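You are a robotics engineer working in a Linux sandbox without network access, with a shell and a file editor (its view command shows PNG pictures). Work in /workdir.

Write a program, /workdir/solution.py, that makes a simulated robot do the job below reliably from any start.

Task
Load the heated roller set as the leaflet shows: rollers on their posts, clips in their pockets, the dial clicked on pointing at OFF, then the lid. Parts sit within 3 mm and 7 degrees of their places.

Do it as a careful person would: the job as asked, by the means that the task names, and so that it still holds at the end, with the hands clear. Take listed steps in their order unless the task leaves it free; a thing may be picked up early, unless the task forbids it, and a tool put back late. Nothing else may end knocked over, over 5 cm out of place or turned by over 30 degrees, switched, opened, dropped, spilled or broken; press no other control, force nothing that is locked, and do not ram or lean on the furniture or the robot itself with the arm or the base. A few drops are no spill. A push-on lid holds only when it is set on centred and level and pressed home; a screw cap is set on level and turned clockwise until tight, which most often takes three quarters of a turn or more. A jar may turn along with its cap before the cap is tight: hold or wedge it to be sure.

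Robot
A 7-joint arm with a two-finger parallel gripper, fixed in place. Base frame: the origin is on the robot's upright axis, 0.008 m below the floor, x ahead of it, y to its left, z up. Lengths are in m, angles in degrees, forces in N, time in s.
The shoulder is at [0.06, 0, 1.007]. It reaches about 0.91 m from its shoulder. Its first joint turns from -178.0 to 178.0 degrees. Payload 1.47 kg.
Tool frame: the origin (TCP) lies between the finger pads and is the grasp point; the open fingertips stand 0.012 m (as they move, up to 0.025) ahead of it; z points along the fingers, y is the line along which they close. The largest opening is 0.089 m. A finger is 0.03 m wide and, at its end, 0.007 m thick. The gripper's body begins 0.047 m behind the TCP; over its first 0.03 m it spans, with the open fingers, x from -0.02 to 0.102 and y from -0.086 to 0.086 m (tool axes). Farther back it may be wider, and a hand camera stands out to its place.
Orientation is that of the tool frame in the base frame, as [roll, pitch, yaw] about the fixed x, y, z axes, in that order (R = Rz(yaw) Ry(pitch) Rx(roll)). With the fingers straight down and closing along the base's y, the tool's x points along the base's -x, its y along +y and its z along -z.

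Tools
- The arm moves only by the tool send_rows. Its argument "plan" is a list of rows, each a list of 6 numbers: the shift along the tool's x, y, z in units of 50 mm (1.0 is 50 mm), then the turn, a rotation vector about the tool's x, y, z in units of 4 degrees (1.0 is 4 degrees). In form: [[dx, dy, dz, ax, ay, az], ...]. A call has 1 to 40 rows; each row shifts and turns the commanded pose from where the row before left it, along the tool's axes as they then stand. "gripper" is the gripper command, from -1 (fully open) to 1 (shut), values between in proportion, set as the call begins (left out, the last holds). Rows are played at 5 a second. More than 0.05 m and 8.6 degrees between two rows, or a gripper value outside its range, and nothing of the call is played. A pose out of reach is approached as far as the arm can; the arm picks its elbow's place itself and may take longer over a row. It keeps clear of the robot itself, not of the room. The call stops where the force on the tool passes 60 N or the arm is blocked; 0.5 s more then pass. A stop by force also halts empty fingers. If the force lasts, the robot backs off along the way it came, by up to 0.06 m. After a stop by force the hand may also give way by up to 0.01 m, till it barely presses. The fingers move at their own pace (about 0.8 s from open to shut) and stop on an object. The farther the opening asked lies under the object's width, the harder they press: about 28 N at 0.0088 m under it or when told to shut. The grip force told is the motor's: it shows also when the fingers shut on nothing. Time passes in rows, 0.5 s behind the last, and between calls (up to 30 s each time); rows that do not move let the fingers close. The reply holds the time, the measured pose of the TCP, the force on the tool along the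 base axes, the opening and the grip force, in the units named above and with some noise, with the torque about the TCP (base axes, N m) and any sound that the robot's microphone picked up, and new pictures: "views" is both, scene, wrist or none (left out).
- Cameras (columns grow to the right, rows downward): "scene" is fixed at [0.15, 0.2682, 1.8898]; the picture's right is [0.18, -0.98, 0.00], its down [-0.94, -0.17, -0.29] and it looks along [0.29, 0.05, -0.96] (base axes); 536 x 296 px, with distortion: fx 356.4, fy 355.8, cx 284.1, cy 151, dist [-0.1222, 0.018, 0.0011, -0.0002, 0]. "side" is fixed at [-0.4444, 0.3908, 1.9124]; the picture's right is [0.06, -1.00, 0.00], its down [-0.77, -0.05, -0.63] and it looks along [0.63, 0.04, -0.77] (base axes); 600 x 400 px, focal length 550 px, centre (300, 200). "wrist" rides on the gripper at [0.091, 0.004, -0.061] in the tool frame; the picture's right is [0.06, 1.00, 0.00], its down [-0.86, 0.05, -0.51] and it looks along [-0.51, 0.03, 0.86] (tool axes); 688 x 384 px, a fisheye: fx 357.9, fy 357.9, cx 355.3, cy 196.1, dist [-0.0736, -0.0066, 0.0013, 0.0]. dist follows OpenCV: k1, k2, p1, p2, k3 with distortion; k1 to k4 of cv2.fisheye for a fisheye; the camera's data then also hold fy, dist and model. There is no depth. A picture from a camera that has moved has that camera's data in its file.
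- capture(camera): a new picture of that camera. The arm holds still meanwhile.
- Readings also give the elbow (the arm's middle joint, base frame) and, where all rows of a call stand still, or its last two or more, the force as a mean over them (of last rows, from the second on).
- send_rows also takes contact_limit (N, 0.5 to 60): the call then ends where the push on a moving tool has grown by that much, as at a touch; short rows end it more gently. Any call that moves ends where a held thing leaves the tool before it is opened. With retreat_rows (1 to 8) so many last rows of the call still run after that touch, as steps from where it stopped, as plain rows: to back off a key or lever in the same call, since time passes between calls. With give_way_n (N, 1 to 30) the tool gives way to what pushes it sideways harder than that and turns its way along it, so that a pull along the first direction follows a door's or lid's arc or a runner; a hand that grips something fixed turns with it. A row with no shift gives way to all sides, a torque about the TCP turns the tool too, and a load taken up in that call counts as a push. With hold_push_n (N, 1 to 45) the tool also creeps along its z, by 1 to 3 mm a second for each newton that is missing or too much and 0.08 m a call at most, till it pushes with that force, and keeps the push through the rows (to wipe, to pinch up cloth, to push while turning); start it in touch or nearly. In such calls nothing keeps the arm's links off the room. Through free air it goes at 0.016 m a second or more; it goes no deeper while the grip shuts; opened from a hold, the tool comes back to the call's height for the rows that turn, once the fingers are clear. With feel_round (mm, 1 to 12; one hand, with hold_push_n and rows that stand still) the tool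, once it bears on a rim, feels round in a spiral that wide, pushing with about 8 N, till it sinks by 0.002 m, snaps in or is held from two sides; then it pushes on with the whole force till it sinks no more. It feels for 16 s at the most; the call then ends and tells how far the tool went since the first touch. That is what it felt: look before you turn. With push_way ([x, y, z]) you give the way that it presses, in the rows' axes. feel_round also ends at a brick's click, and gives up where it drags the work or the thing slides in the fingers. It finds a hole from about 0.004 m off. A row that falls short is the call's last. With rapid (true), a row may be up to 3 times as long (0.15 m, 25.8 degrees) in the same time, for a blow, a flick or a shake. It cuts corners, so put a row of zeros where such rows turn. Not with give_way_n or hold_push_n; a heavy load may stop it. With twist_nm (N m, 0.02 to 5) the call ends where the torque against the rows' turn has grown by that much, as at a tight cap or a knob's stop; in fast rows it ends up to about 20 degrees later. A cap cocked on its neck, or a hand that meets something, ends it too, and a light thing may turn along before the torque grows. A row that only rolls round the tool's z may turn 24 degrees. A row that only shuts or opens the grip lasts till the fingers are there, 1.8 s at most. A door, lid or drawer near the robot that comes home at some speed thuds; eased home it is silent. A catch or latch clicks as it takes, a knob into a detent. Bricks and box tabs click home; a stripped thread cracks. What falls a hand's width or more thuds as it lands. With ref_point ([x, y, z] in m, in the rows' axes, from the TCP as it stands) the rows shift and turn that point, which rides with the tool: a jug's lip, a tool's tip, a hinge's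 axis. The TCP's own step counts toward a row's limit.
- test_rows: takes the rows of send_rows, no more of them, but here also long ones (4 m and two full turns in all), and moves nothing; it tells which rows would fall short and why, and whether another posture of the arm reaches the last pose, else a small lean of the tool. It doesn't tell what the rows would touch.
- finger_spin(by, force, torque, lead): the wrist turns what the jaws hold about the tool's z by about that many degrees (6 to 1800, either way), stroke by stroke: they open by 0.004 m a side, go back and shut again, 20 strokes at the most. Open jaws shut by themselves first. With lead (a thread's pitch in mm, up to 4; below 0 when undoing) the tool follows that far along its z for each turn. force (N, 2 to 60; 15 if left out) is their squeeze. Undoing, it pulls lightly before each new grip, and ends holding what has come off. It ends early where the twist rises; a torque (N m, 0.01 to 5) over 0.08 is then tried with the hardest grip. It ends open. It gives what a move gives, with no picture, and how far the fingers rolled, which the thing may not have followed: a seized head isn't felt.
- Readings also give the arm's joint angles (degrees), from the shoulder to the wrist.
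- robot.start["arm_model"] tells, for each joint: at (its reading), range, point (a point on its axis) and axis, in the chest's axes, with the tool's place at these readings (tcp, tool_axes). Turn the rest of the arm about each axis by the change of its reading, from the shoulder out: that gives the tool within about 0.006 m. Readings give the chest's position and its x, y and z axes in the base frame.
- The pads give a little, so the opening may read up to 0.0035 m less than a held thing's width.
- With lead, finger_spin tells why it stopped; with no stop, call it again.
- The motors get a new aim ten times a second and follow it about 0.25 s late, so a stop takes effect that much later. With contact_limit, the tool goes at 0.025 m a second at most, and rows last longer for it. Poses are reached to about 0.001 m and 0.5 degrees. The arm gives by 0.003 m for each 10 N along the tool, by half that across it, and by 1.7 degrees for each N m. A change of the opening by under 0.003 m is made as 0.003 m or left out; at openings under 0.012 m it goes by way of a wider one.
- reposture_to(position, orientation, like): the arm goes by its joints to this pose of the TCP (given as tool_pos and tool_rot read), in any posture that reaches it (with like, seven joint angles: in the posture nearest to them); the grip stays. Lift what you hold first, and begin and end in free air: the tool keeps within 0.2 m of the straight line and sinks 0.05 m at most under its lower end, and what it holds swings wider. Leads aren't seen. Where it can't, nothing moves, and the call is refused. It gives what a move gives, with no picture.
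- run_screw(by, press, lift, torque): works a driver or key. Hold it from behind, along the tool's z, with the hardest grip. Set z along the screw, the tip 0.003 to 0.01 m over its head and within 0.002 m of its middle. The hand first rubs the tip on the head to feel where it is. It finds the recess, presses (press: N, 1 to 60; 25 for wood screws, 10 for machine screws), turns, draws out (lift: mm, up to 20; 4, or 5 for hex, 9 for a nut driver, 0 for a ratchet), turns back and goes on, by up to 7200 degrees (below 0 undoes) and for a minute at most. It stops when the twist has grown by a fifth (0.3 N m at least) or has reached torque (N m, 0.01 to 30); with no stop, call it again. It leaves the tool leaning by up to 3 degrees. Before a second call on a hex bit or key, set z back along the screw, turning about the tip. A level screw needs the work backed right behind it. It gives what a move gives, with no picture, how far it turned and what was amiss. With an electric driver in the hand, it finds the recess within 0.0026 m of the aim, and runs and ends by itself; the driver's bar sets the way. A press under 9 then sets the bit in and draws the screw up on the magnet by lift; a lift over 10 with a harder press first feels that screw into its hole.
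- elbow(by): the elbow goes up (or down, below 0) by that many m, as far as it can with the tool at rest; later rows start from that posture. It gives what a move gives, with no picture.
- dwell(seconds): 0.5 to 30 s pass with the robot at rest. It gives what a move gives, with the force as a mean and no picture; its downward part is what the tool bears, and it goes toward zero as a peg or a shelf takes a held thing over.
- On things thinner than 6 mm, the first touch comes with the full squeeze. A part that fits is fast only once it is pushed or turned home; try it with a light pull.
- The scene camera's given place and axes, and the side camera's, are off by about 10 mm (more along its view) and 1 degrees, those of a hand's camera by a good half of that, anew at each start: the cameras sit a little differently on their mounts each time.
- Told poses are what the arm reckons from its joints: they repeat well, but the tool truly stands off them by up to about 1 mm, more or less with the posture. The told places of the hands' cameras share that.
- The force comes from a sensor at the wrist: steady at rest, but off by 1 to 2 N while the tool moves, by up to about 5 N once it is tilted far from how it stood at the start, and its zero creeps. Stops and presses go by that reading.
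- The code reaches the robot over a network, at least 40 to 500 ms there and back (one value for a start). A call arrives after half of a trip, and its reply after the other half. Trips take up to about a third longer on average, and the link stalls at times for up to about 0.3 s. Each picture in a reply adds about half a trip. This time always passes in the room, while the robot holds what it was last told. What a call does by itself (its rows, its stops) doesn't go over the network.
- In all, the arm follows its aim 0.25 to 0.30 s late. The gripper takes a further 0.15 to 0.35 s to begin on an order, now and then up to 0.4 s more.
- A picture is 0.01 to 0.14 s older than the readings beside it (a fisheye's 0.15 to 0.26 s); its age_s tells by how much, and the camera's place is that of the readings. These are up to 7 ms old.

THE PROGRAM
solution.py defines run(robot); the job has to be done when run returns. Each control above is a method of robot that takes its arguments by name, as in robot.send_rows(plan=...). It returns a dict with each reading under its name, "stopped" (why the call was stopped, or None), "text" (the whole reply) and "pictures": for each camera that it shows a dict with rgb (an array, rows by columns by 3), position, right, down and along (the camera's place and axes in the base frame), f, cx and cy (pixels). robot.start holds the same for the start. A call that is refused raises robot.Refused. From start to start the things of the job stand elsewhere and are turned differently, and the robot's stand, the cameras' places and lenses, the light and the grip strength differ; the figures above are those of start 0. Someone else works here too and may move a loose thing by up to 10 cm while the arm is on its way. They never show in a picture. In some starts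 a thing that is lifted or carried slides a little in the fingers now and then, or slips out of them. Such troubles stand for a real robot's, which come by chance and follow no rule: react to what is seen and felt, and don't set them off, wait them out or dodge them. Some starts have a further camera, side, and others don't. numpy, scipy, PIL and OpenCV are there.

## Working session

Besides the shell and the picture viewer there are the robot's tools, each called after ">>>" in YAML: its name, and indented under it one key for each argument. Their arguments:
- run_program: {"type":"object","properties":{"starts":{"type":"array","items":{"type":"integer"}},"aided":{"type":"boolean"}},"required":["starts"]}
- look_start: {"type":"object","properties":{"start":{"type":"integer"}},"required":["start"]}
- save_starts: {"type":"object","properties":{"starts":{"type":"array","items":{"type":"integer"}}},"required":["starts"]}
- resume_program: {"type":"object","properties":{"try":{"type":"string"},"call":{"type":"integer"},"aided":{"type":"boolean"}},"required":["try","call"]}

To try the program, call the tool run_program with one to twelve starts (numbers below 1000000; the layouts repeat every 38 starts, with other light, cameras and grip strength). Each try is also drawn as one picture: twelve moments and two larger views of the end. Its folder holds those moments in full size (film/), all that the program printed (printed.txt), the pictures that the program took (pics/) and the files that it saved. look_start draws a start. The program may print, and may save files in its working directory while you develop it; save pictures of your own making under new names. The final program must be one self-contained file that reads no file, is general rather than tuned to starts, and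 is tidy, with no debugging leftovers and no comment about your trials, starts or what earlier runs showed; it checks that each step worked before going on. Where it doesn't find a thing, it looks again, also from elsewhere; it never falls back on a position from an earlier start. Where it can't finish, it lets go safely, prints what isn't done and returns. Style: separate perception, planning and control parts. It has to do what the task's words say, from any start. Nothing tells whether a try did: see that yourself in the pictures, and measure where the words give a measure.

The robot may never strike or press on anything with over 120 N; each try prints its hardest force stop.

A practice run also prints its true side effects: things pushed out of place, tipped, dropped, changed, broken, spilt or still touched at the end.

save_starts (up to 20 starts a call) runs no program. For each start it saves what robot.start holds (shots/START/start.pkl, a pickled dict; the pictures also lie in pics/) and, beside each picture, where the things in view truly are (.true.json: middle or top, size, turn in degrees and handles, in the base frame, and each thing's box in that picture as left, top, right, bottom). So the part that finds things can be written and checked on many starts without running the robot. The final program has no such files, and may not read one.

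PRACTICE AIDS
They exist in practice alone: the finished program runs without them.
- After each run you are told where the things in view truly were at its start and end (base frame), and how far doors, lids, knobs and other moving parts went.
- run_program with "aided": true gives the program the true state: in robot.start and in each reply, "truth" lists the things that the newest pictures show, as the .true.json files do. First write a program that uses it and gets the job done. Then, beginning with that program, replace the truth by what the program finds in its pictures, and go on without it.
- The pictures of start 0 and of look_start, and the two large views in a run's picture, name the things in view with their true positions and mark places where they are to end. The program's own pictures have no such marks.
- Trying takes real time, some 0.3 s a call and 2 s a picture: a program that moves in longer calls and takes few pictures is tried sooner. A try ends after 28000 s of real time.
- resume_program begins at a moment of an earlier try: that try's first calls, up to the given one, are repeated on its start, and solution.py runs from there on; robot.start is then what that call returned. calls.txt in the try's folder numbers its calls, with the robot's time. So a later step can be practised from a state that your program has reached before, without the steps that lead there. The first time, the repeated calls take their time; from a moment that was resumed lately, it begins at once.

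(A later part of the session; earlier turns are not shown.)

```bash
cd /workdir && cat src/50_job.py; cat dev/hook.py dev/restore.py dev/lib.py dev/ed.py; cat tmp/f.py tmp/l.sh; ls runs
```

```text
# ======================================================================================
# The job
# ======================================================================================

LOOKOUT = ARM_FOOT + 0.38  # a height that is clear of the leaflet, too
STATIONS = ((38, 0.44), (30, 0.64), (0, 0.6), (-36, 0.62), (-30, 0.42), (0, 0.36), (55, 0.62),
            (62, 0.4), (-58, 0.6), (-60, 0.4), (15, 0.52), (-16, 0.52), (90, 0.5), (-90, 0.5))


def station(angle, distance):
    """A pose high over the table from which the camera looks down."""
    return pose(hand_axes(angle, np.interp(distance, (0.42, 0.62), (20, 30))),
                polar(angle, distance, LOOKOUT))


class Job:
    def __init__(self, robot):
        self.robot, self.arm, self.world = robot, Arm(robot), World()
        self.camera = inverse(self.arm.pose) @ camera_pose(robot.start["pictures"]["wrist"])
        self.hold = None

    # ---- looking ----

    def look(self):
        picture = self.robot.capture(camera="wrist")["pictures"]["wrist"]
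        return self.world.view(picture, self.arm.pose, self.arm.gap)

    def look_from_above(self, tool):
        """Moves between high poses, where nothing can be in the way, and takes a picture."""
        if self.arm.glide(tool, 0.04, settle=2, gripper=-1):
            raise Setback("the arm did not get to its lookout")
        return self.look()

    def facing(self, point, yaw, lean, distance):
        """The pose from which the camera looks at a point."""
        axes = hand_axes(yaw, lean)
        return pose(axes, point - axes @ apply(self.camera, distance * Z))

    def rise(self):
        """Goes straight up to the lookout height."""
        top = shifted(self.arm.aim, Z * max(0.0, LOOKOUT - self.arm.aim[2, 3]))
        self.arm.send([within_reach(p) for p in interpolate(self.arm.aim, top, 0.03)])

    def unwind(self, angle):
        """Rises and brings the arm into its plain posture."""
        self.rise()
        for target in (station(angle, 0.44), station(bearing(self.arm.aim[:3, 3]), 0.42)):
            if self.arm.reposture(target):
                return

    def sight_heater(self, views):
        """Looks along the table, first where the scene camera points, until the heater shows."""
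        scene, world = camera_pose(self.robot.start["pictures"]["scene"]), self.world
        first = bearing(apply(scene, Z * (world.table - scene[2, 3]) / scene[2, 2]))
        self.unwind(first)
        for angle, distance in ((0, 0.44),) + STATIONS:
            views.append(self.look_from_above(station(first + angle, distance)))
            fit = find_heater(views[-1], world.kit, world.table)
            if fit.support > 0.6:
                world.table_hue = views[-1].table_hue
                return fit
        raise Setback("the heater was not found")

    def survey(self):
        """Finds and measures the heater, then the table, the leaflet and the parts."""
        world, views = self.world, []
        fits = [self.sight_heater(views)]
        deck = np.append(fits[0].pose[:2, 3], world.table + DECK * MM)
        middle, stations = bearing(deck), list(STATIONS)
        for angle, distance in stations[:5]:
            views.append(self.look_from_above(station(middle + angle, distance)))
        for yaw, lean in ((-100, 25), (-35, 0), (35, 25), (100, 0)):
            tool = self.facing(deck, middle + yaw, lean, 0.35)
            tool[2, 3] = LOOKOUT - 0.045
            views.append(self.look_from_above(within_reach(tool)))
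            fits.append(find_heater(views[-1], world.kit, world.table))
        fits = [fit for fit in fits if fit.support > 0.6]
        if len(fits) < 4:
            raise Setback("the heater did not show well enough")
        world.measure(fits)
        del stations[:5]
        while not world.chart(views):
            if not stations:
                raise Setback("the leaflet was not found")
            angle, distance = stations.pop(0)
            views.append(self.look_from_above(station(middle + angle, distance)))
        for view in views:
            world.notice(view)
        self.search(stations)

    def search(self, stations):
        """Looks from more places for as long as parts are missing."""
        middle = bearing(self.world.heater[:3, 3])
        for angle, distance in stations:
            if self.world.missing():
                self.world.notice(self.look_from_above(station(middle + angle, distance)), fallen=True)

    def look_around(self, point):
        """After a setback: looks at the place where it happened, at the heater, and further."""
        world = self.world
        self.rise()
        spots = [(bearing(p), np.clip(radius(p) - 0.06, 0.36, 0.66)) for p in (world.heater[:3, 3], point)]
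        view = self.look_from_above(station(*spots[0]))
        world.follow_heater(view, DECK * world.kit.mm * Z)
        world.notice(view, fallen=True)
        world.notice(self.look_from_above(station(*spots[1])), fallen=True)
        self.search(STATIONS)

    # ---- handling ----

    def travel(self, target, gap=None):
        gap_now = max(self.arm.gap, gap or 0.0)
        route = Planner(self.world).route(self.arm.aim, target, gap_now, self.hold)
        options = {} if gap is None else {"gripper": gripper_command(gap)}
        stopped = self.arm.send(route + route[-1:] * 2, **options)
        if stopped:
            raise Setback(f"a move stopped: {stopped}")

    def choose(self, name):
        """The part of this kind that is easiest to take next, with its hold and goal."""
        parts = sorted(self.world.loose(name), key=lambda p: (not p.upright, -radius(p.middle)))
        for direct in (True, False):
            best = np.inf, None
            for part in parts:
                cost, hold, goal = Planner(self.world, part).transfer(part, direct)
                best = min(best, (cost, (part, hold, goal)), key=lambda option: option[0])
                if cost < 3:
                    break
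            if best[1]:
                trace("choose", name, best[0], best[1][0].middle, direct)
                return best[1]
        raise Setback(f"no {name} part was found that the hand can take")

    def pick_up(self, part, hold):
        """Takes a last look from just above the part, then closes the fingers around it."""
        arm, world = self.arm, self.world
        opening, planned = hold.opening(Planner.PICK_PLAY), part.pose
        self.travel(Planner(world, part).standoff(part, hold), opening)
        part.seen_from = 1.0
        view = self.look()
        if part not in world.notice(view, fallen=not part.upright):
            raise Setback(f"the {part.kind.name} part is no longer where it was")
        trace("pick", view, part.fit, planned)
        planner, tool = Planner(world, part), hold.tool(part.pose)
        if planner.clearance(tool, opening) < 0.001 or posture(tool)[1] > SPAN_LIMIT + 0.004:
            return False
        arm.aim = arm.pose
        arm.glide(within_reach(planner.standoff(part, hold)), 0.01)
        if arm.glide(tool, 0.005, contact_limit=4):
            raise Setback("the fingers met something on their way down")
        arm.set_gap(0.0)
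        if abs(arm.gap - hold.grip.width + 0.001) > 0.0035:
            raise Setback("the fingers did not close on the part")
        inside = inverse(arm.pose) @ part.pose
        hold.inside = shifted(hold.inside, (inside[:3, 3] - hold.inside[:3, 3]) * (1, 0, 1))
        world.parts.remove(part)
        self.hold = hold
        return True

    def check_hold(self, view):
        """Measures how the part sits in the fingers now."""
        hold = self.hold
        if self.arm.gap < hold.grip.width - 0.006:
            raise Setback("the part slipped out of the fingers")
        seen = self.world.fit_held(view, hold.part(view.tool))
        if seen is not None:
            hold.inside = inverse(view.tool) @ seen

    def let_go(self):
        arm, hold = self.arm, self.hold
        part = hold.part(arm.pose)
        arm.set_gap(hold.opening(Planner.PLACE_PLAY))
        self.hold = None
        arm.glide(within_reach(shifted(arm.aim, 0.045 * Z)), 0.01, settle=2)
        return part

    def set_down(self, goal):
        """Stands the held part on the table, to take it anew from there."""
        arm, hold = self.arm, self.hold
        self.travel(hold.tool(shifted(goal.place, 0.02 * Z)))
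        self.check_hold(self.look())
        if not arm.glide(hold.tool(shifted(goal.place, 0.003 * Z)), 0.004, contact_limit=4):
            arm.glide(hold.tool(shifted(goal.place, -0.002 * Z)), 0.001, contact_limit=3)
        self.let_go()
        self.world.parts.append(Part(hold.kind, goal.place))
        self.world.notice(self.look(), fallen=True)

    def sight_seat(self, view, kind, goal):
        """The goal's pose as this picture shows it."""
        held = self.hold and self.hold.part(view.tool)
        fitted = self.world.follow_heater(view, apply(goal.place, kind.mouth * Z), held)
        if fitted is None:
            raise Setback("the heater is no longer where it was")
        place = self.world.heater @ goal.place
        place[2, 3] = (fitted @ goal.place)[2, 3]
        return place

    def lower_into(self, place):
        """Lowers the held part into its seat, feeling for it if it bears on the rim."""
        arm, hold, mouth = self.arm, self.hold, self.hold.kind.mouth

        def height():
            return arm.pose[2, 3] - hold.tool(place)[2, 3]

        def steer(level, pace, aside=0.0):
            arm.aim = arm.pose
            target = hold.tool(shifted(place, level * Z + aside * place[:3, 0]))
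            return arm.glide(target, pace, contact_limit=3)

        for above in (0.009, 0.006, 0.003):
            if steer(mouth + above, 0.004):
                break
            trace("foot", (hold.part(arm.pose).pose[:3, 3] - place[:3, 3]) / MM)
        for aside in (0.0, 0.001, -0.001, 0.002, -0.002) if hold.kind.name == "clip" else (0.0,):
            if aside:
                steer(mouth + 0.002, 0.004, aside)
            stopped = steer(max(mouth - 0.006, 0.0005), 0.0012, aside)
            trace("mouth", (hold.part(arm.pose).pose[:3, 3] - place[:3, 3] - mouth * Z) / MM, arm.force, bool(stopped))
            if height() < mouth - 0.0035:
                break
        else:
            arm.feel_round(4, 6)
            trace("felt", (hold.part(arm.pose).pose[:3, 3] - place[:3, 3]) / MM, arm.reading["text"][-300:].replace("\n", " "))
        if height() < mouth - 0.0035 and height() > 0.002:
            arm.glide(shifted(arm.aim, (0.001 - height()) * Z), 0.004, contact_limit=4)
        trace("down", height() / MM, arm.force)
        return height() < mouth - 0.0035

    def put_in(self, goal):
        """Carries the held part to its seat, sets it in, lets go and checks how it sits."""
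        arm, hold, kind = self.arm, self.hold, self.hold.kind
        hover = (0.07 if kind.name == "lid" else kind.mouth) + 0.018
        for _ in range(3):
            self.travel(hold.tool(shifted(self.world.heater @ goal.place, hover * Z)))
            view = self.look()
            self.check_hold(view)
            if self.lower_into(self.sight_seat(view, kind, goal)):
                break
        else:
            raise Setback(f"the {kind.name} part did not go into its place")
        self.let_go()
        view = self.look()
        part = Part(kind, self.world.heater @ goal.place, seat=goal.seat)
        self.world.parts.append(part)
        place = self.sight_seat(view, kind, goal)
        self.world.parts.remove(part)
        seen = self.world.fit_seated(view, kind, place)
        self.world.parts.append(part)
        if kind.name == "dial":
            self.press_home(part)

    def press_home(self, dial):
        """Presses on the dial with the shut fingers, harder step by step, until it clicks."""
        arm, planner = self.arm, Planner(self.world, dial)
        top = apply(dial.pose, (dial.kind.height + finger_reach(0.0)) * Z)
        tools = [pose(hand_axes(yaw), top) for yaw in range(0, 360, 15)]
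        tool = min(tools, key=lambda t: strain(t) + planner.tightness(t, 0.0, 0.0, 0.015))
        self.travel(shifted(tool, 0.012 * Z), 0.0)
        rest = arm.force
        arm.aim = arm.pose
        arm.glide(shifted(tool, -0.004 * Z), 0.0015, contact_limit=4)
        for _ in range(12):
            load = arm.force - rest
            if arm.reading.get("heard") or load[2] > 50:
                break
            arm.glide(shifted(arm.aim, load * (0.1, 0.1, 0) * MM - 0.002 * Z), 0.002, settle=2)
        trace("pressed", arm.reading.get("heard"), load)
        arm.glide(shifted(arm.aim, 0.02 * Z), 0.004)

    def load(self, name):
        if abs(self.arm.reading["joint angles"][2]) > 55:
            self.unwind(bearing(self.arm.aim[:3, 3]))
        part, hold, goal = self.choose(name)
        if self.pick_up(part, hold):
            self.set_down(goal) if goal.seat is None else self.put_in(goal)

    def free_hand(self):
        """Sets down what the fingers still hold, and opens them."""
        arm, hold = self.arm, self.hold
        if hold:
            arm.set_gap(0.0)
        if hold and arm.gap > 0.004:
            planner, part = Planner(self.world), hold.part(arm.pose)
            goal = planner.stopover_for(hold, part.pose, planner.free_spots(hold.kind, part.middle))
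            if goal:
                return self.set_down(goal)
        self.hold = None
        arm.set_gap(arm.gap + 0.008)

    def run(self):
        self.survey()
        trace("survey", self.world)
        setbacks, troubled = 0, None
        for name in ORDER:
            while self.world.free_seats(name):
                try:
                    if troubled is not None:
                        self.free_hand()
                        self.look_around(troubled)
                        troubled = None
                    self.load(name)
                except Setback as setback:
                    print(f"Setback: {setback}")
                    setbacks += 1
                    troubled = self.arm.pose[:3, 3]
                    if setbacks > 4:
                        return
        self.rise()
        self.look_from_above(station(bearing(self.world.heater[:3, 3]), radius(self.world.heater[:3, 3]) - 0.04))


def run(robot):
    Job(robot).run()

# ---- development recorder (not part of the final program) ----
import pickle as _pk, sys as _sys, time as _time, traceback as _tb
class _Rec:
    def __init__(s, robot):
        s._r=robot; s.start=robot.start; s.Refused=robot.Refused; s.n=0; s.last=robot.start
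    def __getattr__(s,name):
        f=getattr(s._r,name)
        def call(**kw):
            s.n+=1
            if s.n>900: raise SystemError('dev call cap')
            try: r=f(**kw)
            except s.Refused as e:
                print(f'  #{s.n} {name} REFUSED {e}'); raise
            if 'tool_pos' in r:
                s.last=r
                o={k:(round(v,2) if isinstance(v,float) else v) for k,v in kw.items() if k not in('plan','position','orientation','like','push_way')}
                extra={k:v for k,v in r.items() if k not in ('stopped','text','time','tool_pos','tool_rot','wrist_force','mean force','torque','finger_gap','grasp_force','joint angles','elbow','chest position','chest axes','pictures','truth',"joints allow a turn about the tool's z of")}
                print(f"  #{s.n} t={r['time']} {name[:4]}{len(kw.get('plan',[]))} {o or ''} p={r['tool_pos']} r={r['tool_rot']} F={r.get('mean force',r['wrist_force'])} gap={r['finger_gap']} g={r['grasp_force']} q={[round(x) for x in r['joint angles']]} {(r['stopped'] or '')[:70]} {({k:v for k,v in extra.items() if not k.startswith('stopped in')}) or ''}")
            elif name=='test_rows':
                if 'every row' not in r['text']: print(f'  #{s.n} test',r['text'][:200])
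            if r.get('pictures'):
                print(f'  #{s.n} picture',list(r['pictures']))
                _pk.dump(({k:v for k,v in s.last.items() if k!='pictures'},r),open(f'p{s.n:04d}.pkl','wb'))
            return r
        return call
_run=run
def run(robot):
    global _REC
    out=_sys.stdout; _sys.stdout=open('log.txt','w',buffering=1); t=_time.process_time()
    np.set_printoptions(precision=4,suppress=True,linewidth=200)
    _REC=_Rec(robot)
    try: _run(_REC)
    except Exception:
        _tb.print_exc(file=_sys.stdout); raise
    finally:
        _sys.stdout.close(); _sys.stdout=out
        print(''.join([l[:160] for l in open('log.txt') if not l.startswith(' ')][-8:]),'cpu',round(_time.process_time()-t))
def trace(tag,*a):
    r=lambda x:np.round(x,2)
    if tag=='survey':
        w=a[0]; print('survey',w.heater[:3,3],round(heading(w.heater[:3,0]),1),round(w.kit.scale,4),len(w.parts),w.missing())
        _pk.dump((w.mount_error,w.heater,w.kit.scale,w.table_hue,w.worktop,w.leaflet),open('cal.pkl','wb'))
        for p in w.parts: print(' part',p.kind.name,p.middle,round(radius(p.middle),2),p.upright)
    elif a and isinstance(a[0],View):
        v,f,g=a; d=v.tool[:3,:3].T@(f.pose[:3,3]-g[:3,3])/MM; e=v.tool[:3,:3].T@rotation_vector(f.pose[:3,:3]@g[:3,:3].T)
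        print(f' {tag} #{_REC.n} s={f.support:.2f} m={f.mark_support:.2f} d={r(d)} e={r(e)}')
        if f.probes is not None:
            o,q=f.probes.edges(); _pk.dump((f.pose,g,f.support,f.probes.pixels,o,q),open(f'f{_REC.n:04d}_{tag}.pkl','wb'))
    else: print(('   ' if tag=='miss' else ' ')+tag,*[r(x) if isinstance(x,(float,np.ndarray)) else x for x in a])

def _state(j):
    w=j.world; h=j.hold
    return dict(camera=j.camera,mount_error=w.mount_error,table_hue=w.table_hue,scale=w.kit.scale,table=w.table,heater=w.heater,leaflet=w.leaflet,leaflet_skin=w.leaflet_skin,worktop=w.worktop,
      parts=[(p.kind.name,p.pose,p.seen_from,p.seat) for p in w.parts],hold=h and (h.kind.name,[g is h.grip for g in h.kind.grips].index(True),h.inside))
_look=Job.look
def _look2(self):
    v=_look(self); _pk.dump(_state(self),open(f'w{_REC.n:04d}.pkl','wb')); return v
Job.look=_look2
_load=Job.load
def _load2(self,*a):
    _pk.dump(_state(self),open(f's{_REC.n:04d}.pkl','wb')); return _load(self,*a)
Job.load=_load2

def restore(d):
    w=World(); w.kit=Kit(d['scale'])
    for k in ('mount_error','table_hue','table','heater','leaflet','leaflet_skin','worktop'): setattr(w,k,d[k])
    w.parts=[Part(w.kit.kinds[n],p,s,t) for n,p,s,t in d['parts']]
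    h=d['hold']
    return w,h and Hold(w.kit.kinds[h[0]],w.kit.kinds[h[0]].grips[h[1]],h[2])
import glob,pickle,json,time,sys,os
os.environ['OPENBLAS_NUM_THREADS']='1'
for _f in sorted(glob.glob('/workdir/src/*.py')): exec(compile(open(_f).read(),_f,'exec'))
np.set_printoptions(precision=3,suppress=True,linewidth=200)
def tool_of(r): return pose(Rotation.from_euler('xyz',r['tool_rot'],degrees=True).as_matrix(),r['tool_pos'])
def loadv(f,mount=np.eye(4),hue=None):
    r,c=pickle.load(open(f,'rb')); return View(c['pictures']['wrist'],tool_of(r),r['finger_gap'],mount,hue)
def truth(s): return json.load(open(f'/workdir/shots/{s%38}/pics/000_scene.true.json'))['things']
def draw(view,fits,sc=2,crop=None):
    im=cv2.resize(view.rgb.astype(np.uint8),None,fx=sc,fy=sc,interpolation=cv2.INTER_CUBIC)
    for f in fits:
        if f.probes is None: continue
        p=f.probes; o,r=p.edges()
        for q,oo,rr in zip(p.pixels,o,r):
            cv2.circle(im,tuple(((q+.5)*sc-.5).round().astype(int)),1 if sc>1.5 else 0,(0,255,0) if rr>.2 and abs(oo)<1.3 else (255,0,255),-1)
        cv2.putText(im,f'{f.support:.2f}',tuple((p.pixels.max(0)*sc).astype(int)),0,.45,(255,255,0))
    if crop is not None:
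        c=(np.array(crop[0])*sc).astype(int); h=crop[1]; im=np.pad(im,((h,h),(h,h),(0,0))); c=np.clip(c,0,[int(688*sc),int(384*sc)]); im=im[c[1]:c[1]+2*h,c[0]:c[0]+2*h]
    return im
def show(ims,cols=2,out='/workdir/tmp/a.png'):
    ims=[np.dstack([np.uint8(i*255)]*3) if i.ndim==2 else np.uint8(i) for i in ims]
    while len(ims)%cols: ims.append(np.zeros_like(ims[0]))
    cv2.imwrite(out,np.vstack([np.hstack(ims[i:i+cols]) for i in range(0,len(ims),cols)])[...,::-1])
CAL=pickle.load(open('/workdir/tmp/cal.pkl','rb'))
def cv(f):
    s=int(f.split('start')[1].split('/')[0]); return loadv(f,CAL[s][0],CAL[s][3])
def tri(obs):
    r=least_squares(lambda x:np.concatenate([v.project(x)-p for v,p in obs]),obs[0][0].on_level(obs[0][1],.8)); return r.x,np.abs(r.fun).max()
def tune(groups,basis,free=(0,1,5),reach=4,scale=1):
    "groups: list of (shape,place,scale,[views or (view,blockers)]); basis(p_mm,outward,paint,is_mark)->dict name:(n,3) displacement"
    rows=[];rhs=[];w=[];gi=[]
    for g,(shape,place,sc,views) in enumerate(groups):
        for v in views:
            v,b=v if isinstance(v,tuple) else (v,None)
            P=Probes(v,shape,place,b,2000)
            if len(P.points)<12: continue
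            P.scan(reach); o,r=P.edges()
            B=basis(P.own_points/sc/MM,P.paints,P.is_mark)
            J=[((v.project(apply(place,P.own_points+d*sc*1e-4))-P.pixels)*P.normals).sum(1)*10 for d in B.values()]
            K=np.zeros((len(groups)*len(free),len(o)))
            for i,k in enumerate(free): K[g*len(free)+i]=P.shifts(place@small_motion(np.eye(6)[k]*.1)@inverse(place))*10
            rows.append(np.vstack([J,K]).T); rhs.append(o); w.append(r)
    A=np.vstack(rows); b=np.concatenate(rhs); w=np.concatenate(w); x=np.zeros(A.shape[1])
    for sp in (3,2,1,1,.6,.6,.6):
        W=w/(1+((b-A@x)/sp)**2); N=A.T@(A*W[:,None])+1e-2*np.eye(len(x)); x=np.linalg.solve(N,A.T@(W*b))
    sd=np.sqrt(np.diag(np.linalg.inv(N)))
    print(' '.join(f'{k}={a:.2f}({s:.2f})' for k,a,s in zip(B,x,sd)),'med',round(np.median(abs(b)[w>.3]),2),round(np.median(abs(b-A@x)[w>.3]),2))
def trace(*a): pass

exec(open('/workdir/dev/restore.py').read())
def at(run,n):
    d=glob.glob(f'/workdir/runs/{run}')[0]; w,h=restore(pickle.load(open(f'{d}/w{n:04d}.pkl','rb')))
    return w,h,loadv(f'{d}/p{n:04d}.pkl',w.mount_error,w.table_hue)
def sub(f,a,b):
    f=glob.glob(f'/workdir/src/{f}*')[0]; s=open(f).read(); assert s.count(a)==1,(f,s.count(a),a); open(f,'w').write(s.replace(a,b))
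import glob
def sub(f,a,b):
    f=glob.glob(f'/workdir/src/{f}*')[0]; s=open(f).read(); assert s.count(a)==1,(f,s.count(a),a); open(f,'w').write(s.replace(a,b))
def between(f,a,b,new):
    f=glob.glob(f'/workdir/src/{f}*')[0]; s=open(f).read(); assert s.count(a)==1,(f,s.count(a),a); i=s.index(a); j=s.index(b,i+len(a)) if b else len(s); open(f,'w').write(s[:i]+new+s[j:])
# usage: f.py cols scale run:call[:tags] ...   draws stored fits on stored pictures
import sys,glob,pickle,numpy as np,cv2
cols,sc=int(sys.argv[1]),float(sys.argv[2]); ims=[]
crop=None
for a in sys.argv[3:]:
    if a.startswith('crop='): crop=[int(x) for x in a[5:].split(',')]; continue
    p=a.split(':'); d=glob.glob(f'/workdir/runs/{p[0]}')[0]; n=int(p[1])
    r,c=pickle.load(open(f'{d}/p{n:04d}.pkl','rb'))
    im=cv2.resize(np.asarray(list(c['pictures'].values())[0]['rgb'],np.uint8),None,fx=sc,fy=sc,interpolation=cv2.INTER_CUBIC)
    txt=a
    for f in sorted(glob.glob(f'{d}/f{n:04d}_*.pkl')):
        tag=f.split('_')[-1][:-4]
        if len(p)>2 and tag not in p[2].split(','): continue
        P,g,s,px,o,q=pickle.load(open(f,'rb')); txt+=f' {tag}={s:.2f}'
        for u,oo,rr in zip(px,o,q): cv2.circle(im,tuple(((u+.5)*sc-.5).round().astype(int)),1 if sc>1.6 else 0,(0,255,0) if rr>.2 and abs(oo)<1.5 else (255,0,255),-1)
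    if crop: im=np.ascontiguousarray(im[int(crop[1]*sc):int(crop[3]*sc),int(crop[0]*sc):int(crop[2]*sc)])
    cv2.putText(im,txt,(3,12),0,.42,(255,255,0)); ims.append(im)
while len(ims)%cols: ims.append(np.zeros_like(ims[0]))
cv2.imwrite('/workdir/tmp/a.png',np.vstack([np.hstack(ims[i:i+cols]) for i in range(0,len(ims),cols)])[...,::-1])
# compact log: l.sh run
grep -v '^   ' /workdir/runs/$1/log.txt | grep -E 'choose|Setback|slid|felt|pressed|left the tool|REFUSED|Error|survey|Not done|Done|(held|seated|heater) #[0-9]* s=0.[0-7]|^ down ([3-9]\.|[1-9][0-9]\.)' | cut -c1-${2:-150}
002_start1
004_start0
005_start0
006_start1
006_start18
006_start2
006_start4
007_start0
008_start0
009_start0
010_start1
010_start13
010_start15
010_start34
010_start35
010_start4
011_start0
011_start13
012_start38
012_start39
012_start40
012_start51
013_start38
014_start38
```

View /workdir/start0/pics/000_side.png

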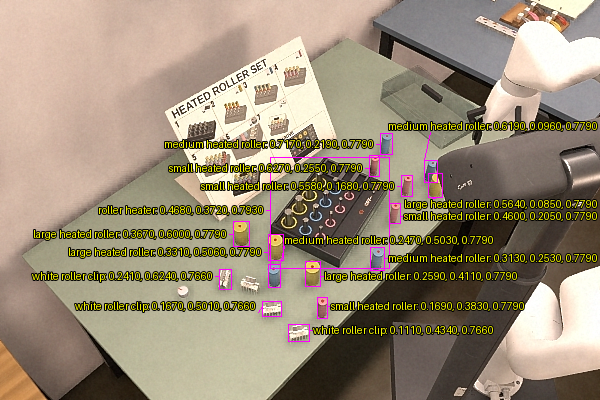

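```bash
cd /workdir && ls runs/012_start40 | head -20; ls runs/012_start40/film | head -20; sed -n 1,140p runs/012_start40/log.txt | cut -c1-260
```

```text
cal.pkl
calls.txt
f0024_pick.pkl
f0029_heater.pkl
f0029_held.pkl
f0032_held.pkl
f0040_heater.pkl
f0044_pick.pkl
f0049_heater.pkl
f0049_held.pkl
f0057_heater.pkl
f0057_seated.pkl
f0059_pick.pkl
f0064_heater.pkl
f0064_held.pkl
f0072_heater.pkl
f0072_seated.pkl
f0074_pick.pkl
f0079_heater.pkl
f0079_held.pkl
00_0s.png
01_42s.png
02_104s.png
03_151s.png
04_221s.png
05_341s.png
06_474s.png
07_733s.png
08_861s.png
09_1009s.png
10_1246s.png
11_1414s.png
  #1 t=1.8 send4  p=[0.4314, -0.3141, 1.12] r=[-180.0, 0.0, -179.9] F=[0.0, -0.2, -0.2] gap=0.0887 g=0.0 q=[-36, 3, -4, 89, 0, 89, 140]  
   miss [-0.3  0.5  0. ] [-0.  0.  0.]
  #2 t=5.6 repo0  p=[0.4153, -0.2593, 1.1196] r=[-179.9, -21.1, -36.0] F=[-0.1, 0.2, -0.5] gap=0.0887 g=0.1 q=[-34, -24, -2, 122, -1, 60, 0]  
  #3 t=7.2 send3 {'gripper': -1} p=[0.4149, -0.2602, 1.1196] r=[-179.9, -21.1, -36.1] F=[-0.21, 0.37, -0.57] gap=0.0887 g=0.1 q=[-34, -24, -2, 122, -1, 60, 0]  
   miss [-0.29 -0.5  -0.4 ] [ 0.13  0.1  -0.07]
  #4 picture ['wrist']
  #5 t=11.8 send14 {'gripper': -1} p=[0.4709, 0.1598, 1.1203] r=[179.9, -20.9, 21.1] F=[0.1, 0.95, -0.6] gap=0.0887 g=0.0 q=[-6, -26, 22, 122, 13, 62, -10]  
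   miss [ 1.21 -0.67  0.3 ] [-0.2  -0.1   0.27]
  #6 picture ['wrist']
  #7 t=15.0 send8 {'gripper': -1} p=[0.6841, 0.147, 1.1195] r=[179.9, -29.8, 13.5] F=[0.72, 0.53, -0.39] gap=0.0887 g=0.0 q=[-9, 11, 25, 91, -6, 49, 4]  
   miss [ 1.5  -1.21 -0.5 ] [-0.05 -0.2  -0.1 ]
  #8 picture ['wrist']
  #9 t=18.7 send11 {'gripper': -1} p=[0.6348, -0.1724, 1.1197] r=[-179.9, -29.0, -16.9] F=[0.27, 0.1, -0.81] gap=0.0887 g=0.0 q=[-25, 2, 8, 101, 0, 48, 1]  
   miss [-0.16 -0.88 -0.3 ] [-0.04  0.    0.25]
  #10 picture ['wrist']
  #11 t=22.7 send12 {'gripper': -1} p=[0.4356, -0.4931, 1.12] r=[179.8, -29.7, -52.7] F=[0.0, 0.11, -0.85] gap=0.0887 g=0.0 q=[-42, 6, -11, 97, 1, 48, -1]  
   miss [-0.88 -0.5   0.  ] [-0.24 -0.3   0.08]
  #12 picture ['wrist']
  #13 t=25.9 send8 {'gripper': -1} p=[0.3483, -0.306, 1.1201] r=[179.9, -20.1, -46.7] F=[-0.58, 0.73, -0.71] gap=0.0887 g=0.0 q=[-44, -27, -2, 124, -1, 63, 1]  
   miss [-0.22 -0.79  0.1 ] [-0.13  0.1   0.08]
  #14 picture ['wrist']
  #15 t=29.9 send12 {'gripper': -1} p=[0.4706, -0.1135, 1.0756] r=[179.9, -25.1, -116.6] F=[-0.07, -0.06, -0.08] gap=0.0887 g=0.1 q=[-47, -5, 43, 105, -20, 89, 114]  
   miss [-0.06 -0.44  0.6 ] [-0.1   0.1  -0.01]
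  #16 picture ['wrist']
  #17 t=34.1 send12 {'gripper': -1} p=[0.5271, -0.1936, 1.0751] r=[-180.0, 0.1, -51.8] F=[0.06, 0.28, -0.37] gap=0.0887 g=0.1 q=[-52, 6, 32, 93, -3, 82, 32]  
   miss [ 0.26 -0.85  0.1 ] [ 0.   -0.1   0.19]
  #18 picture ['wrist']
  #19 t=38.2 send12 {'gripper': -1} p=[0.4479, -0.1164, 1.075] r=[179.8, -24.9, 18.4] F=[0.33, 0.48, -0.69] gap=0.0887 g=0.1 q=[-48, -31, 18, 133, 32, 63, -61]  
   miss [ 0.11 -0.38  0.  ] [-0.2  -0.1  -0.01]
  #20 picture ['wrist']
  #21 t=42.5 send12 {'gripper': -1} p=[0.4649, -0.021, 1.075] r=[-179.8, 0.0, 83.3] F=[-0.07, -0.09, -0.03] gap=0.0887 g=0.0 q=[-37, -16, 29, 114, 8, 81, -94]  
   miss [ 0.49 -1.06  0.  ] [0.2  0.   0.09]
  #22 picture ['wrist']
survey [ 0.4538 -0.1141  0.7358] -166.9 1.0184 18 []
 part large [ 0.4799 -0.2883  0.7679] 0.51 True
 part small [ 0.427  -0.2781  0.7679] 0.46 True
 part medium [ 0.4717 -0.3914  0.7679] 0.57 True
 part large [ 0.3571 -0.4019  0.7679] 0.5 True
 part medium [ 0.3025 -0.3509  0.7679] 0.43 True
 part small [0.5554 0.092  0.7679] 0.5 True
 part lid [ 0.4546 -0.6053  0.7855] 0.72 True
 part medium [ 0.3852 -0.3502  0.7679] 0.48 True
 part medium [0.3154 0.0218 0.7679] 0.26 True
 part large [0.5182 0.0476 0.7679] 0.46 True
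 part clip [0.4864 0.1055 0.7543] 0.44 True
 part small [0.4177 0.1286 0.7679] 0.38 True
 part small [0.4215 0.0416 0.7679] 0.36 True
 part large [0.3357 0.0956 0.7679] 0.29 True
 part clip [0.4323 0.2213 0.7543] 0.43 True
 part clip [0.6309 0.1579 0.7543] 0.59 True
 part dial [0.4595 0.3634 0.7435] 0.54 True
 part clip [0.3777 0.2277 0.7543] 0.39 True
 choose large 0.01 [ 0.48 -0.29  0.77] True
  #23 t=56.1 send23 {'gripper': -0.18} p=[0.479, -0.2887, 0.8397] r=[-179.9, 0.2, -34.8] F=[0.31, -0.1, -0.04] gap=0.0528 g=0.1 q=[-53, 18, 19, 118, -8, 46, 6]  
   miss [-0.94 -0.37  0.02] [ 0.1  -0.2   0.33]
  #24 picture ['wrist']
 pick #24 s=0.95 m=1.00 d=[-1.59 -0.5   0.01] e=[0. 0. 0.]
  #25 t=58.0 send1  p=[0.4787, -0.287, 0.8397] r=[-179.9, 0.2, -34.3] F=[0.1, 0.0, 0.2] gap=0.0528 g=0.0 q=[-53, 18, 20, 118, -8, 46, 6]  
   miss [-0.22  0.01  0.02] [ 0.1  -0.2  -0.17]
  #26 t=60.5 send8 {'contact_limit': 4} p=[0.4791, -0.2877, 0.8032] r=[-179.9, 0.2, -34.3] F=[-0.1, 0.0, -0.1] gap=0.0528 g=0.0 q=[-52, 22, 18, 119, -10, 41, 7]  
   miss [ 0.18 -0.69 -0.12] [ 0.1  -0.2  -0.17]
  #27 t=62.5 send3 {'gripper': 1.0} p=[0.4793, -0.2874, 0.8036] r=[179.8, 0.1, -34.4] F=[0.1, -0.09, -0.07] gap=0.0365 g=28.4 q=[-52, 22, 18, 119, -10, 41, 7]  
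   miss [ 0.38 -0.39  0.28] [-0.2  -0.1  -0.07]
  #28 t=66.8 send17  p=[0.5259, -0.1661, 0.9139] r=[179.7, 0.0, -21.1] F=[0.4, 0.11, -0.89] gap=0.0365 g=28.3 q=[-43, 9, 24, 116, -5, 56, 5]  
   miss [-0.01  0.48 -0.38] [-0.3   0.   -0.31]
  #29 picture ['wrist']
 held #29 s=0.98 m=1.00 d=[ 1.17  0.44 -1.23] e=[0.   0.43 0.  ]
 heater #29 s=0.18 m=0.17 d=[-51.91 266.76   3.48] e=[-0.06 -0.16 -3.58]
Setback: the heater is no longer where it was
  #30 t=69.2 send3 {'gripper': 1.0} p=[0.526, -0.1662, 0.914] r=[179.7, 0.0, -21.1] F=[0.14, 0.08, -0.9] gap=0.0365 g=27.9 q=[-43, 9, 24, 116, -5, 56, 5]  
   miss [ 0.09  0.38 -0.28] [-0.3   0.   -0.31]
  #31 t=73.5 send16  p=[0.5336, -0.298, 0.8219] r=[179.8, 0.2, -40.9] F=[0.31, -0.02, -0.9] gap=0.0365 g=28.1 q=[-47, 28, 17, 106, -11, 48, 16]  
   miss [-0.6  -0.46 -0.47] [-0.2   0.23 -0.2 ]
  #32 picture ['wrist']
 held #32 s=1.00 m=1.00 d=[-0.15 -0.29 -0.15] e=[-0.   -0.09 -0.  ]
  #33 t=76.1 send5 {'contact_limit': 4} p=[0.5336, -0.2983, 0.8055] r=[179.8, 0.1, -40.9] F=[0.1, 0.1, -0.8] gap=0.0365 g=27.6 q=[-47, 30, 16, 106, -11, 46, 16]  
   miss [-0.44 -0.52  0.28] [-0.2   0.23 -0.2 ]
  #34 t=78.2 send6 {'contact_limit': 3} p=[0.5334, -0.2983, 0.8035] r=[179.8, 0.1, -40.8] F=[0.4, 0.1, 0.2] gap=0.0365 g=27.8 q=[-48, 30, 18, 106, -13, 46, 17] stopped in row 6: the force on the tool changed by as much as was aske 
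   miss [-0.64 -0.52  3.28] [-0.2   0.24 -0.3 ]
  #35 t=79.9 send3 {'gripper': 0.02} p=[0.5334, -0.2983, 0.8035] r=[179.8, 0.1, -40.8] F=[0.3, 0.04, -0.09] gap=0.0435 g=0.1 q=[-48, 30, 18, 106, -13, 46, 17]  
   miss [0. 0. 0.] [0. 0. 0.]
  #36 t=82.4 send7  p=[0.5337, -0.2984, 0.8486] r=[179.8, 0.1, -40.8] F=[0.12, 0.15, -0.23] gap=0.0435 g=0.0 q=[-49, 26, 19, 104, -10, 52, 16]  
   miss [ 0.3 -0.1  0.1] [0. 0. 0.]
  #37 picture ['wrist']
  #38 t=86.0 send10  p=[0.5346, -0.2984, 1.1188] r=[179.8, 0.2, -40.9] F=[0.1, 0.7, -0.3] gap=0.0435 g=0.1 q=[-45, 21, 18, 66, -6, 94, 12]  
   miss [ 1.2 -0.1 -1.2] [ 0.  -0.1  0.1]
  #39 t=88.8 send9 {'gripper': -1} p=[0.4076, -0.101, 1.1202] r=[-179.7, -20.0, -16.5] F=[0.08, 0.97, -0.75] gap=0.0887 g=0.0 q=[-41, -41, 17, 131, 16, 69, -13]  
   miss [ 1.81 -0.84  0.2 ] [0.18 0.   0.32]
  #40 picture ['wrist']
 heater #40 s=0.95 m=0.96 d=[-19.62  22.14  -8.05] e=[ 0.69 -0.07 -1.98]
  #41 t=91.9 send4 {'gripper': -1} p=[0.4711, -0.1463, 1.1194] r=[-179.9, -20.7, -19.9] F=[0.87, 0.07, -0.49] gap=0.0887 g=0.1 q=[-47, -26, 21, 122, 13, 62, -10]  
   miss [ 1.72 -0.35 -0.6 ] [ 0.   -0.03  0.26]
  #42 picture ['wrist']
 choose large 0.0 [ 0.53 -0.3   0.77] True
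  #43 t=97.7 send15 {'gripper': -0.18} p=[0.534, -0.2987, 0.8392] r=[179.9, 0.3, -32.4] F=[0.52, 0.04, -0.33] gap=0.0528 g=0.0 q=[-49, 27, 19, 104, -11, 51, 8]  
   miss [ 0.68 -0.43 -0.48] [-0.1  -0.3   0.18]
  #44 picture ['wrist']
 pick #44 s=0.93 m=1.00 d=[-0.14  0.15  0.  ] e=[0. 0. 0.]
  #45 t=99.6 send1  p=[0.5331, -0.298, 0.8395] r=[179.9, -0.3, -32.4] F=[0.4, 0.1, -0.1] gap=0.0528 g=0.1 q=[-50, 26, 20, 105, -11, 50, 8]  
   miss [-0.03  0.32 -0.18] [-0.1   0.3   0.18]
  #46 t=102.2 send8 {'contact_limit': 4} p=[0.5334, -0.2984, 0.8038] r=[179.9, -0.2, -32.4] F=[0.3, -0.1, -0.1] gap=0.0528 g=0.1 q=[-48, 30, 18, 106, -13, 45, 9]  
   miss [ 0.27 -0.08  0.48] [-0.1   0.2   0.18]
  #47 t=104.3 send3 {'gripper': 1.0} p=[0.5334, -0.2985, 0.8042] r=[180.0, -0.2, -32.4] F=[0.28, 0.04, 0.1] gap=0.0365 g=28.0 q=[-49, 30, 18, 106, -13, 45, 9]  
   miss [ 0.27 -0.18  0.88] [-0.    0.2   0.18]
  #48 t=108.7 send17  p=[0.4488, -0.1923, 0.9151] r=[-179.9, 0.0, -25.6] F=[0.16, -0.35, -0.62] gap=0.0365 g=27.6 q=[-48, -3, 22, 130, 2, 54, -2]  
   miss [-0.48  1.08  0.22] [0.1  0.   0.16]
  #49 picture ['wrist']
 held #49 s=0.97 m=1.00 d=[ 1.1   0.8  -1.33] e=[-0.    0.13  0.  ]
 heater #49 s=0.99 m=1.00 d=[-0.84 -0.2  -0.33] e=[-0.02 -0.   -0.02]
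  #50 t=111.0 send3 {'contact_limit': 3} p=[0.4485, -0.1924, 0.9043] r=[-179.9, 0.0, -25.1] F=[0.3, 0.1, -0.6] gap=0.0365 g=27.8 q=[-48, -3, 22, 131, 1, 52, -2]  
   miss [ 0.37 -0.74 -0.59] [ 0.1   0.13 -0.31]
 foot [ 0.55 -0.69 54.24]
  #51 t=112.2 send1 {'contact_limit': 3} p=[0.4476, -0.192, 0.9022] r=[-179.9, 0.0, -25.6] F=[0.2, 0.0, -0.7] gap=0.0365 g=27.9 q=[-48, -2, 22, 131, 1, 52, -2]  
   miss [-0.53 -0.34  0.31] [0.1  0.13 0.19]
 foot [-0.35 -0.3  52.14]
  #52 t=113.4 send1 {'contact_limit': 3} p=[0.4484, -0.1911, 0.899] r=[179.6, 0.0, -25.1] F=[0.1, -0.1, -0.5] gap=0.0365 g=27.3 q=[-48, -2, 22, 131, 0, 51, -1]  
   miss [0.27 0.56 0.11] [-0.4   0.13 -0.31]
 foot [ 0.21  0.08 48.95]
  #53 t=115.9 send8 {'contact_limit': 3} p=[0.4484, -0.1927, 0.8905] r=[-179.8, 0.5, -25.6] F=[0.2, 0.1, -0.5] gap=0.0365 g=27.7 q=[-48, -1, 22, 131, 1, 50, -1]  
   miss [ 0.27 -1.04  0.61] [ 0.2  -0.37  0.19]
 mouth [-0.03 -0.64 -5.39] [ 0.2  0.1 -0.5] False
  #54 t=118.9 send10 {'contact_limit': 4} p=[0.4479, -0.1924, 0.8512] r=[-179.8, 0.5, -25.6] F=[0.2, 0.0, -0.8] gap=0.036 g=28.2 q=[-47, 4, 21, 134, -2, 44, 0]  
   miss [-0.23 -0.74  0.76] [ 0.2  -0.37  0.19]
 down 1.14 [ 0.2  0.  -0.8]
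  #55 t=120.9 send3 {'gripper': 0.02} p=[0.448, -0.1924, 0.8516] r=[-179.8, 0.5, -25.6] F=[0.19, -0.03, -0.38] gap=0.0435 g=0.1 q=[-47, 4, 21, 134, -2, 44, 0]  
   miss [-0.13 -0.74  1.16] [ 0.2  -0.37  0.19]
  #56 t=123.2 send7  p=[0.4481, -0.1923, 0.8962] r=[-179.8, 0.5, -25.6] F=[0.14, 0.15, -0.34] gap=0.0435 g=0.1 q=[-47, -2, 21, 131, 1, 51, -2]  
   miss [-0.03 -0.64  0.76] [ 0.2  -0.37  0.19]
  #57 picture ['wrist']
 heater #57 s=0.97 m=0.99 d=[-0.05 -0.05 -0.36] e=[0.01 0.01 0.05]
 seated #57 s=0.92 m=1.00 d=[ 0.32  0.18 -0.  ] e=[0. 0. 0.]
 choose large 0.16 [ 0.35 -0.4   0.77] True
  #58 t=128.6 send16 {'gripper': -0.18} p=[0.3544, -0.402, 0.8399] r=[179.9, 0.4, -83.8] F=[0.3, -0.23, -0.18] gap=0.0525 g=0.0 q=[-62, 15, 9, 120, -3, 45, 32]  
   miss [-0.33 -0.04  0.22] [-0.1  -0.4   0.05]
  #59 picture ['wrist']
 pick #59 s=0.97 m=0.97 d=[-1.3  -2.28  0.01] e=[0. 0. 0.]
  #60 t=130.7 send1  p=[0.3564, -0.4008, 0.8403] r=[180.0, -0.4, -83.8] F=[0.1, 0.1, 0.0] gap=0.0525 g=0.1 q=[-62, 15, 9, 121, -4, 44, 33]  
   miss [-0.45 -0.37  0.62] [-0.    0.4   0.05]
  #61 t=133.3 send8 {'contact_limit': 4} p=[0.3565, -0.4003, 0.8039] r=[-180.0, -0.3, -83.8] F=[0.0, -0.2, -0.2] gap=0.0525 g=0.0 q=[-61, 19, 8, 122, -4, 39, 34]  
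   miss [-0.35  0.13  0.58] [-0.    0.3   0.05]
```

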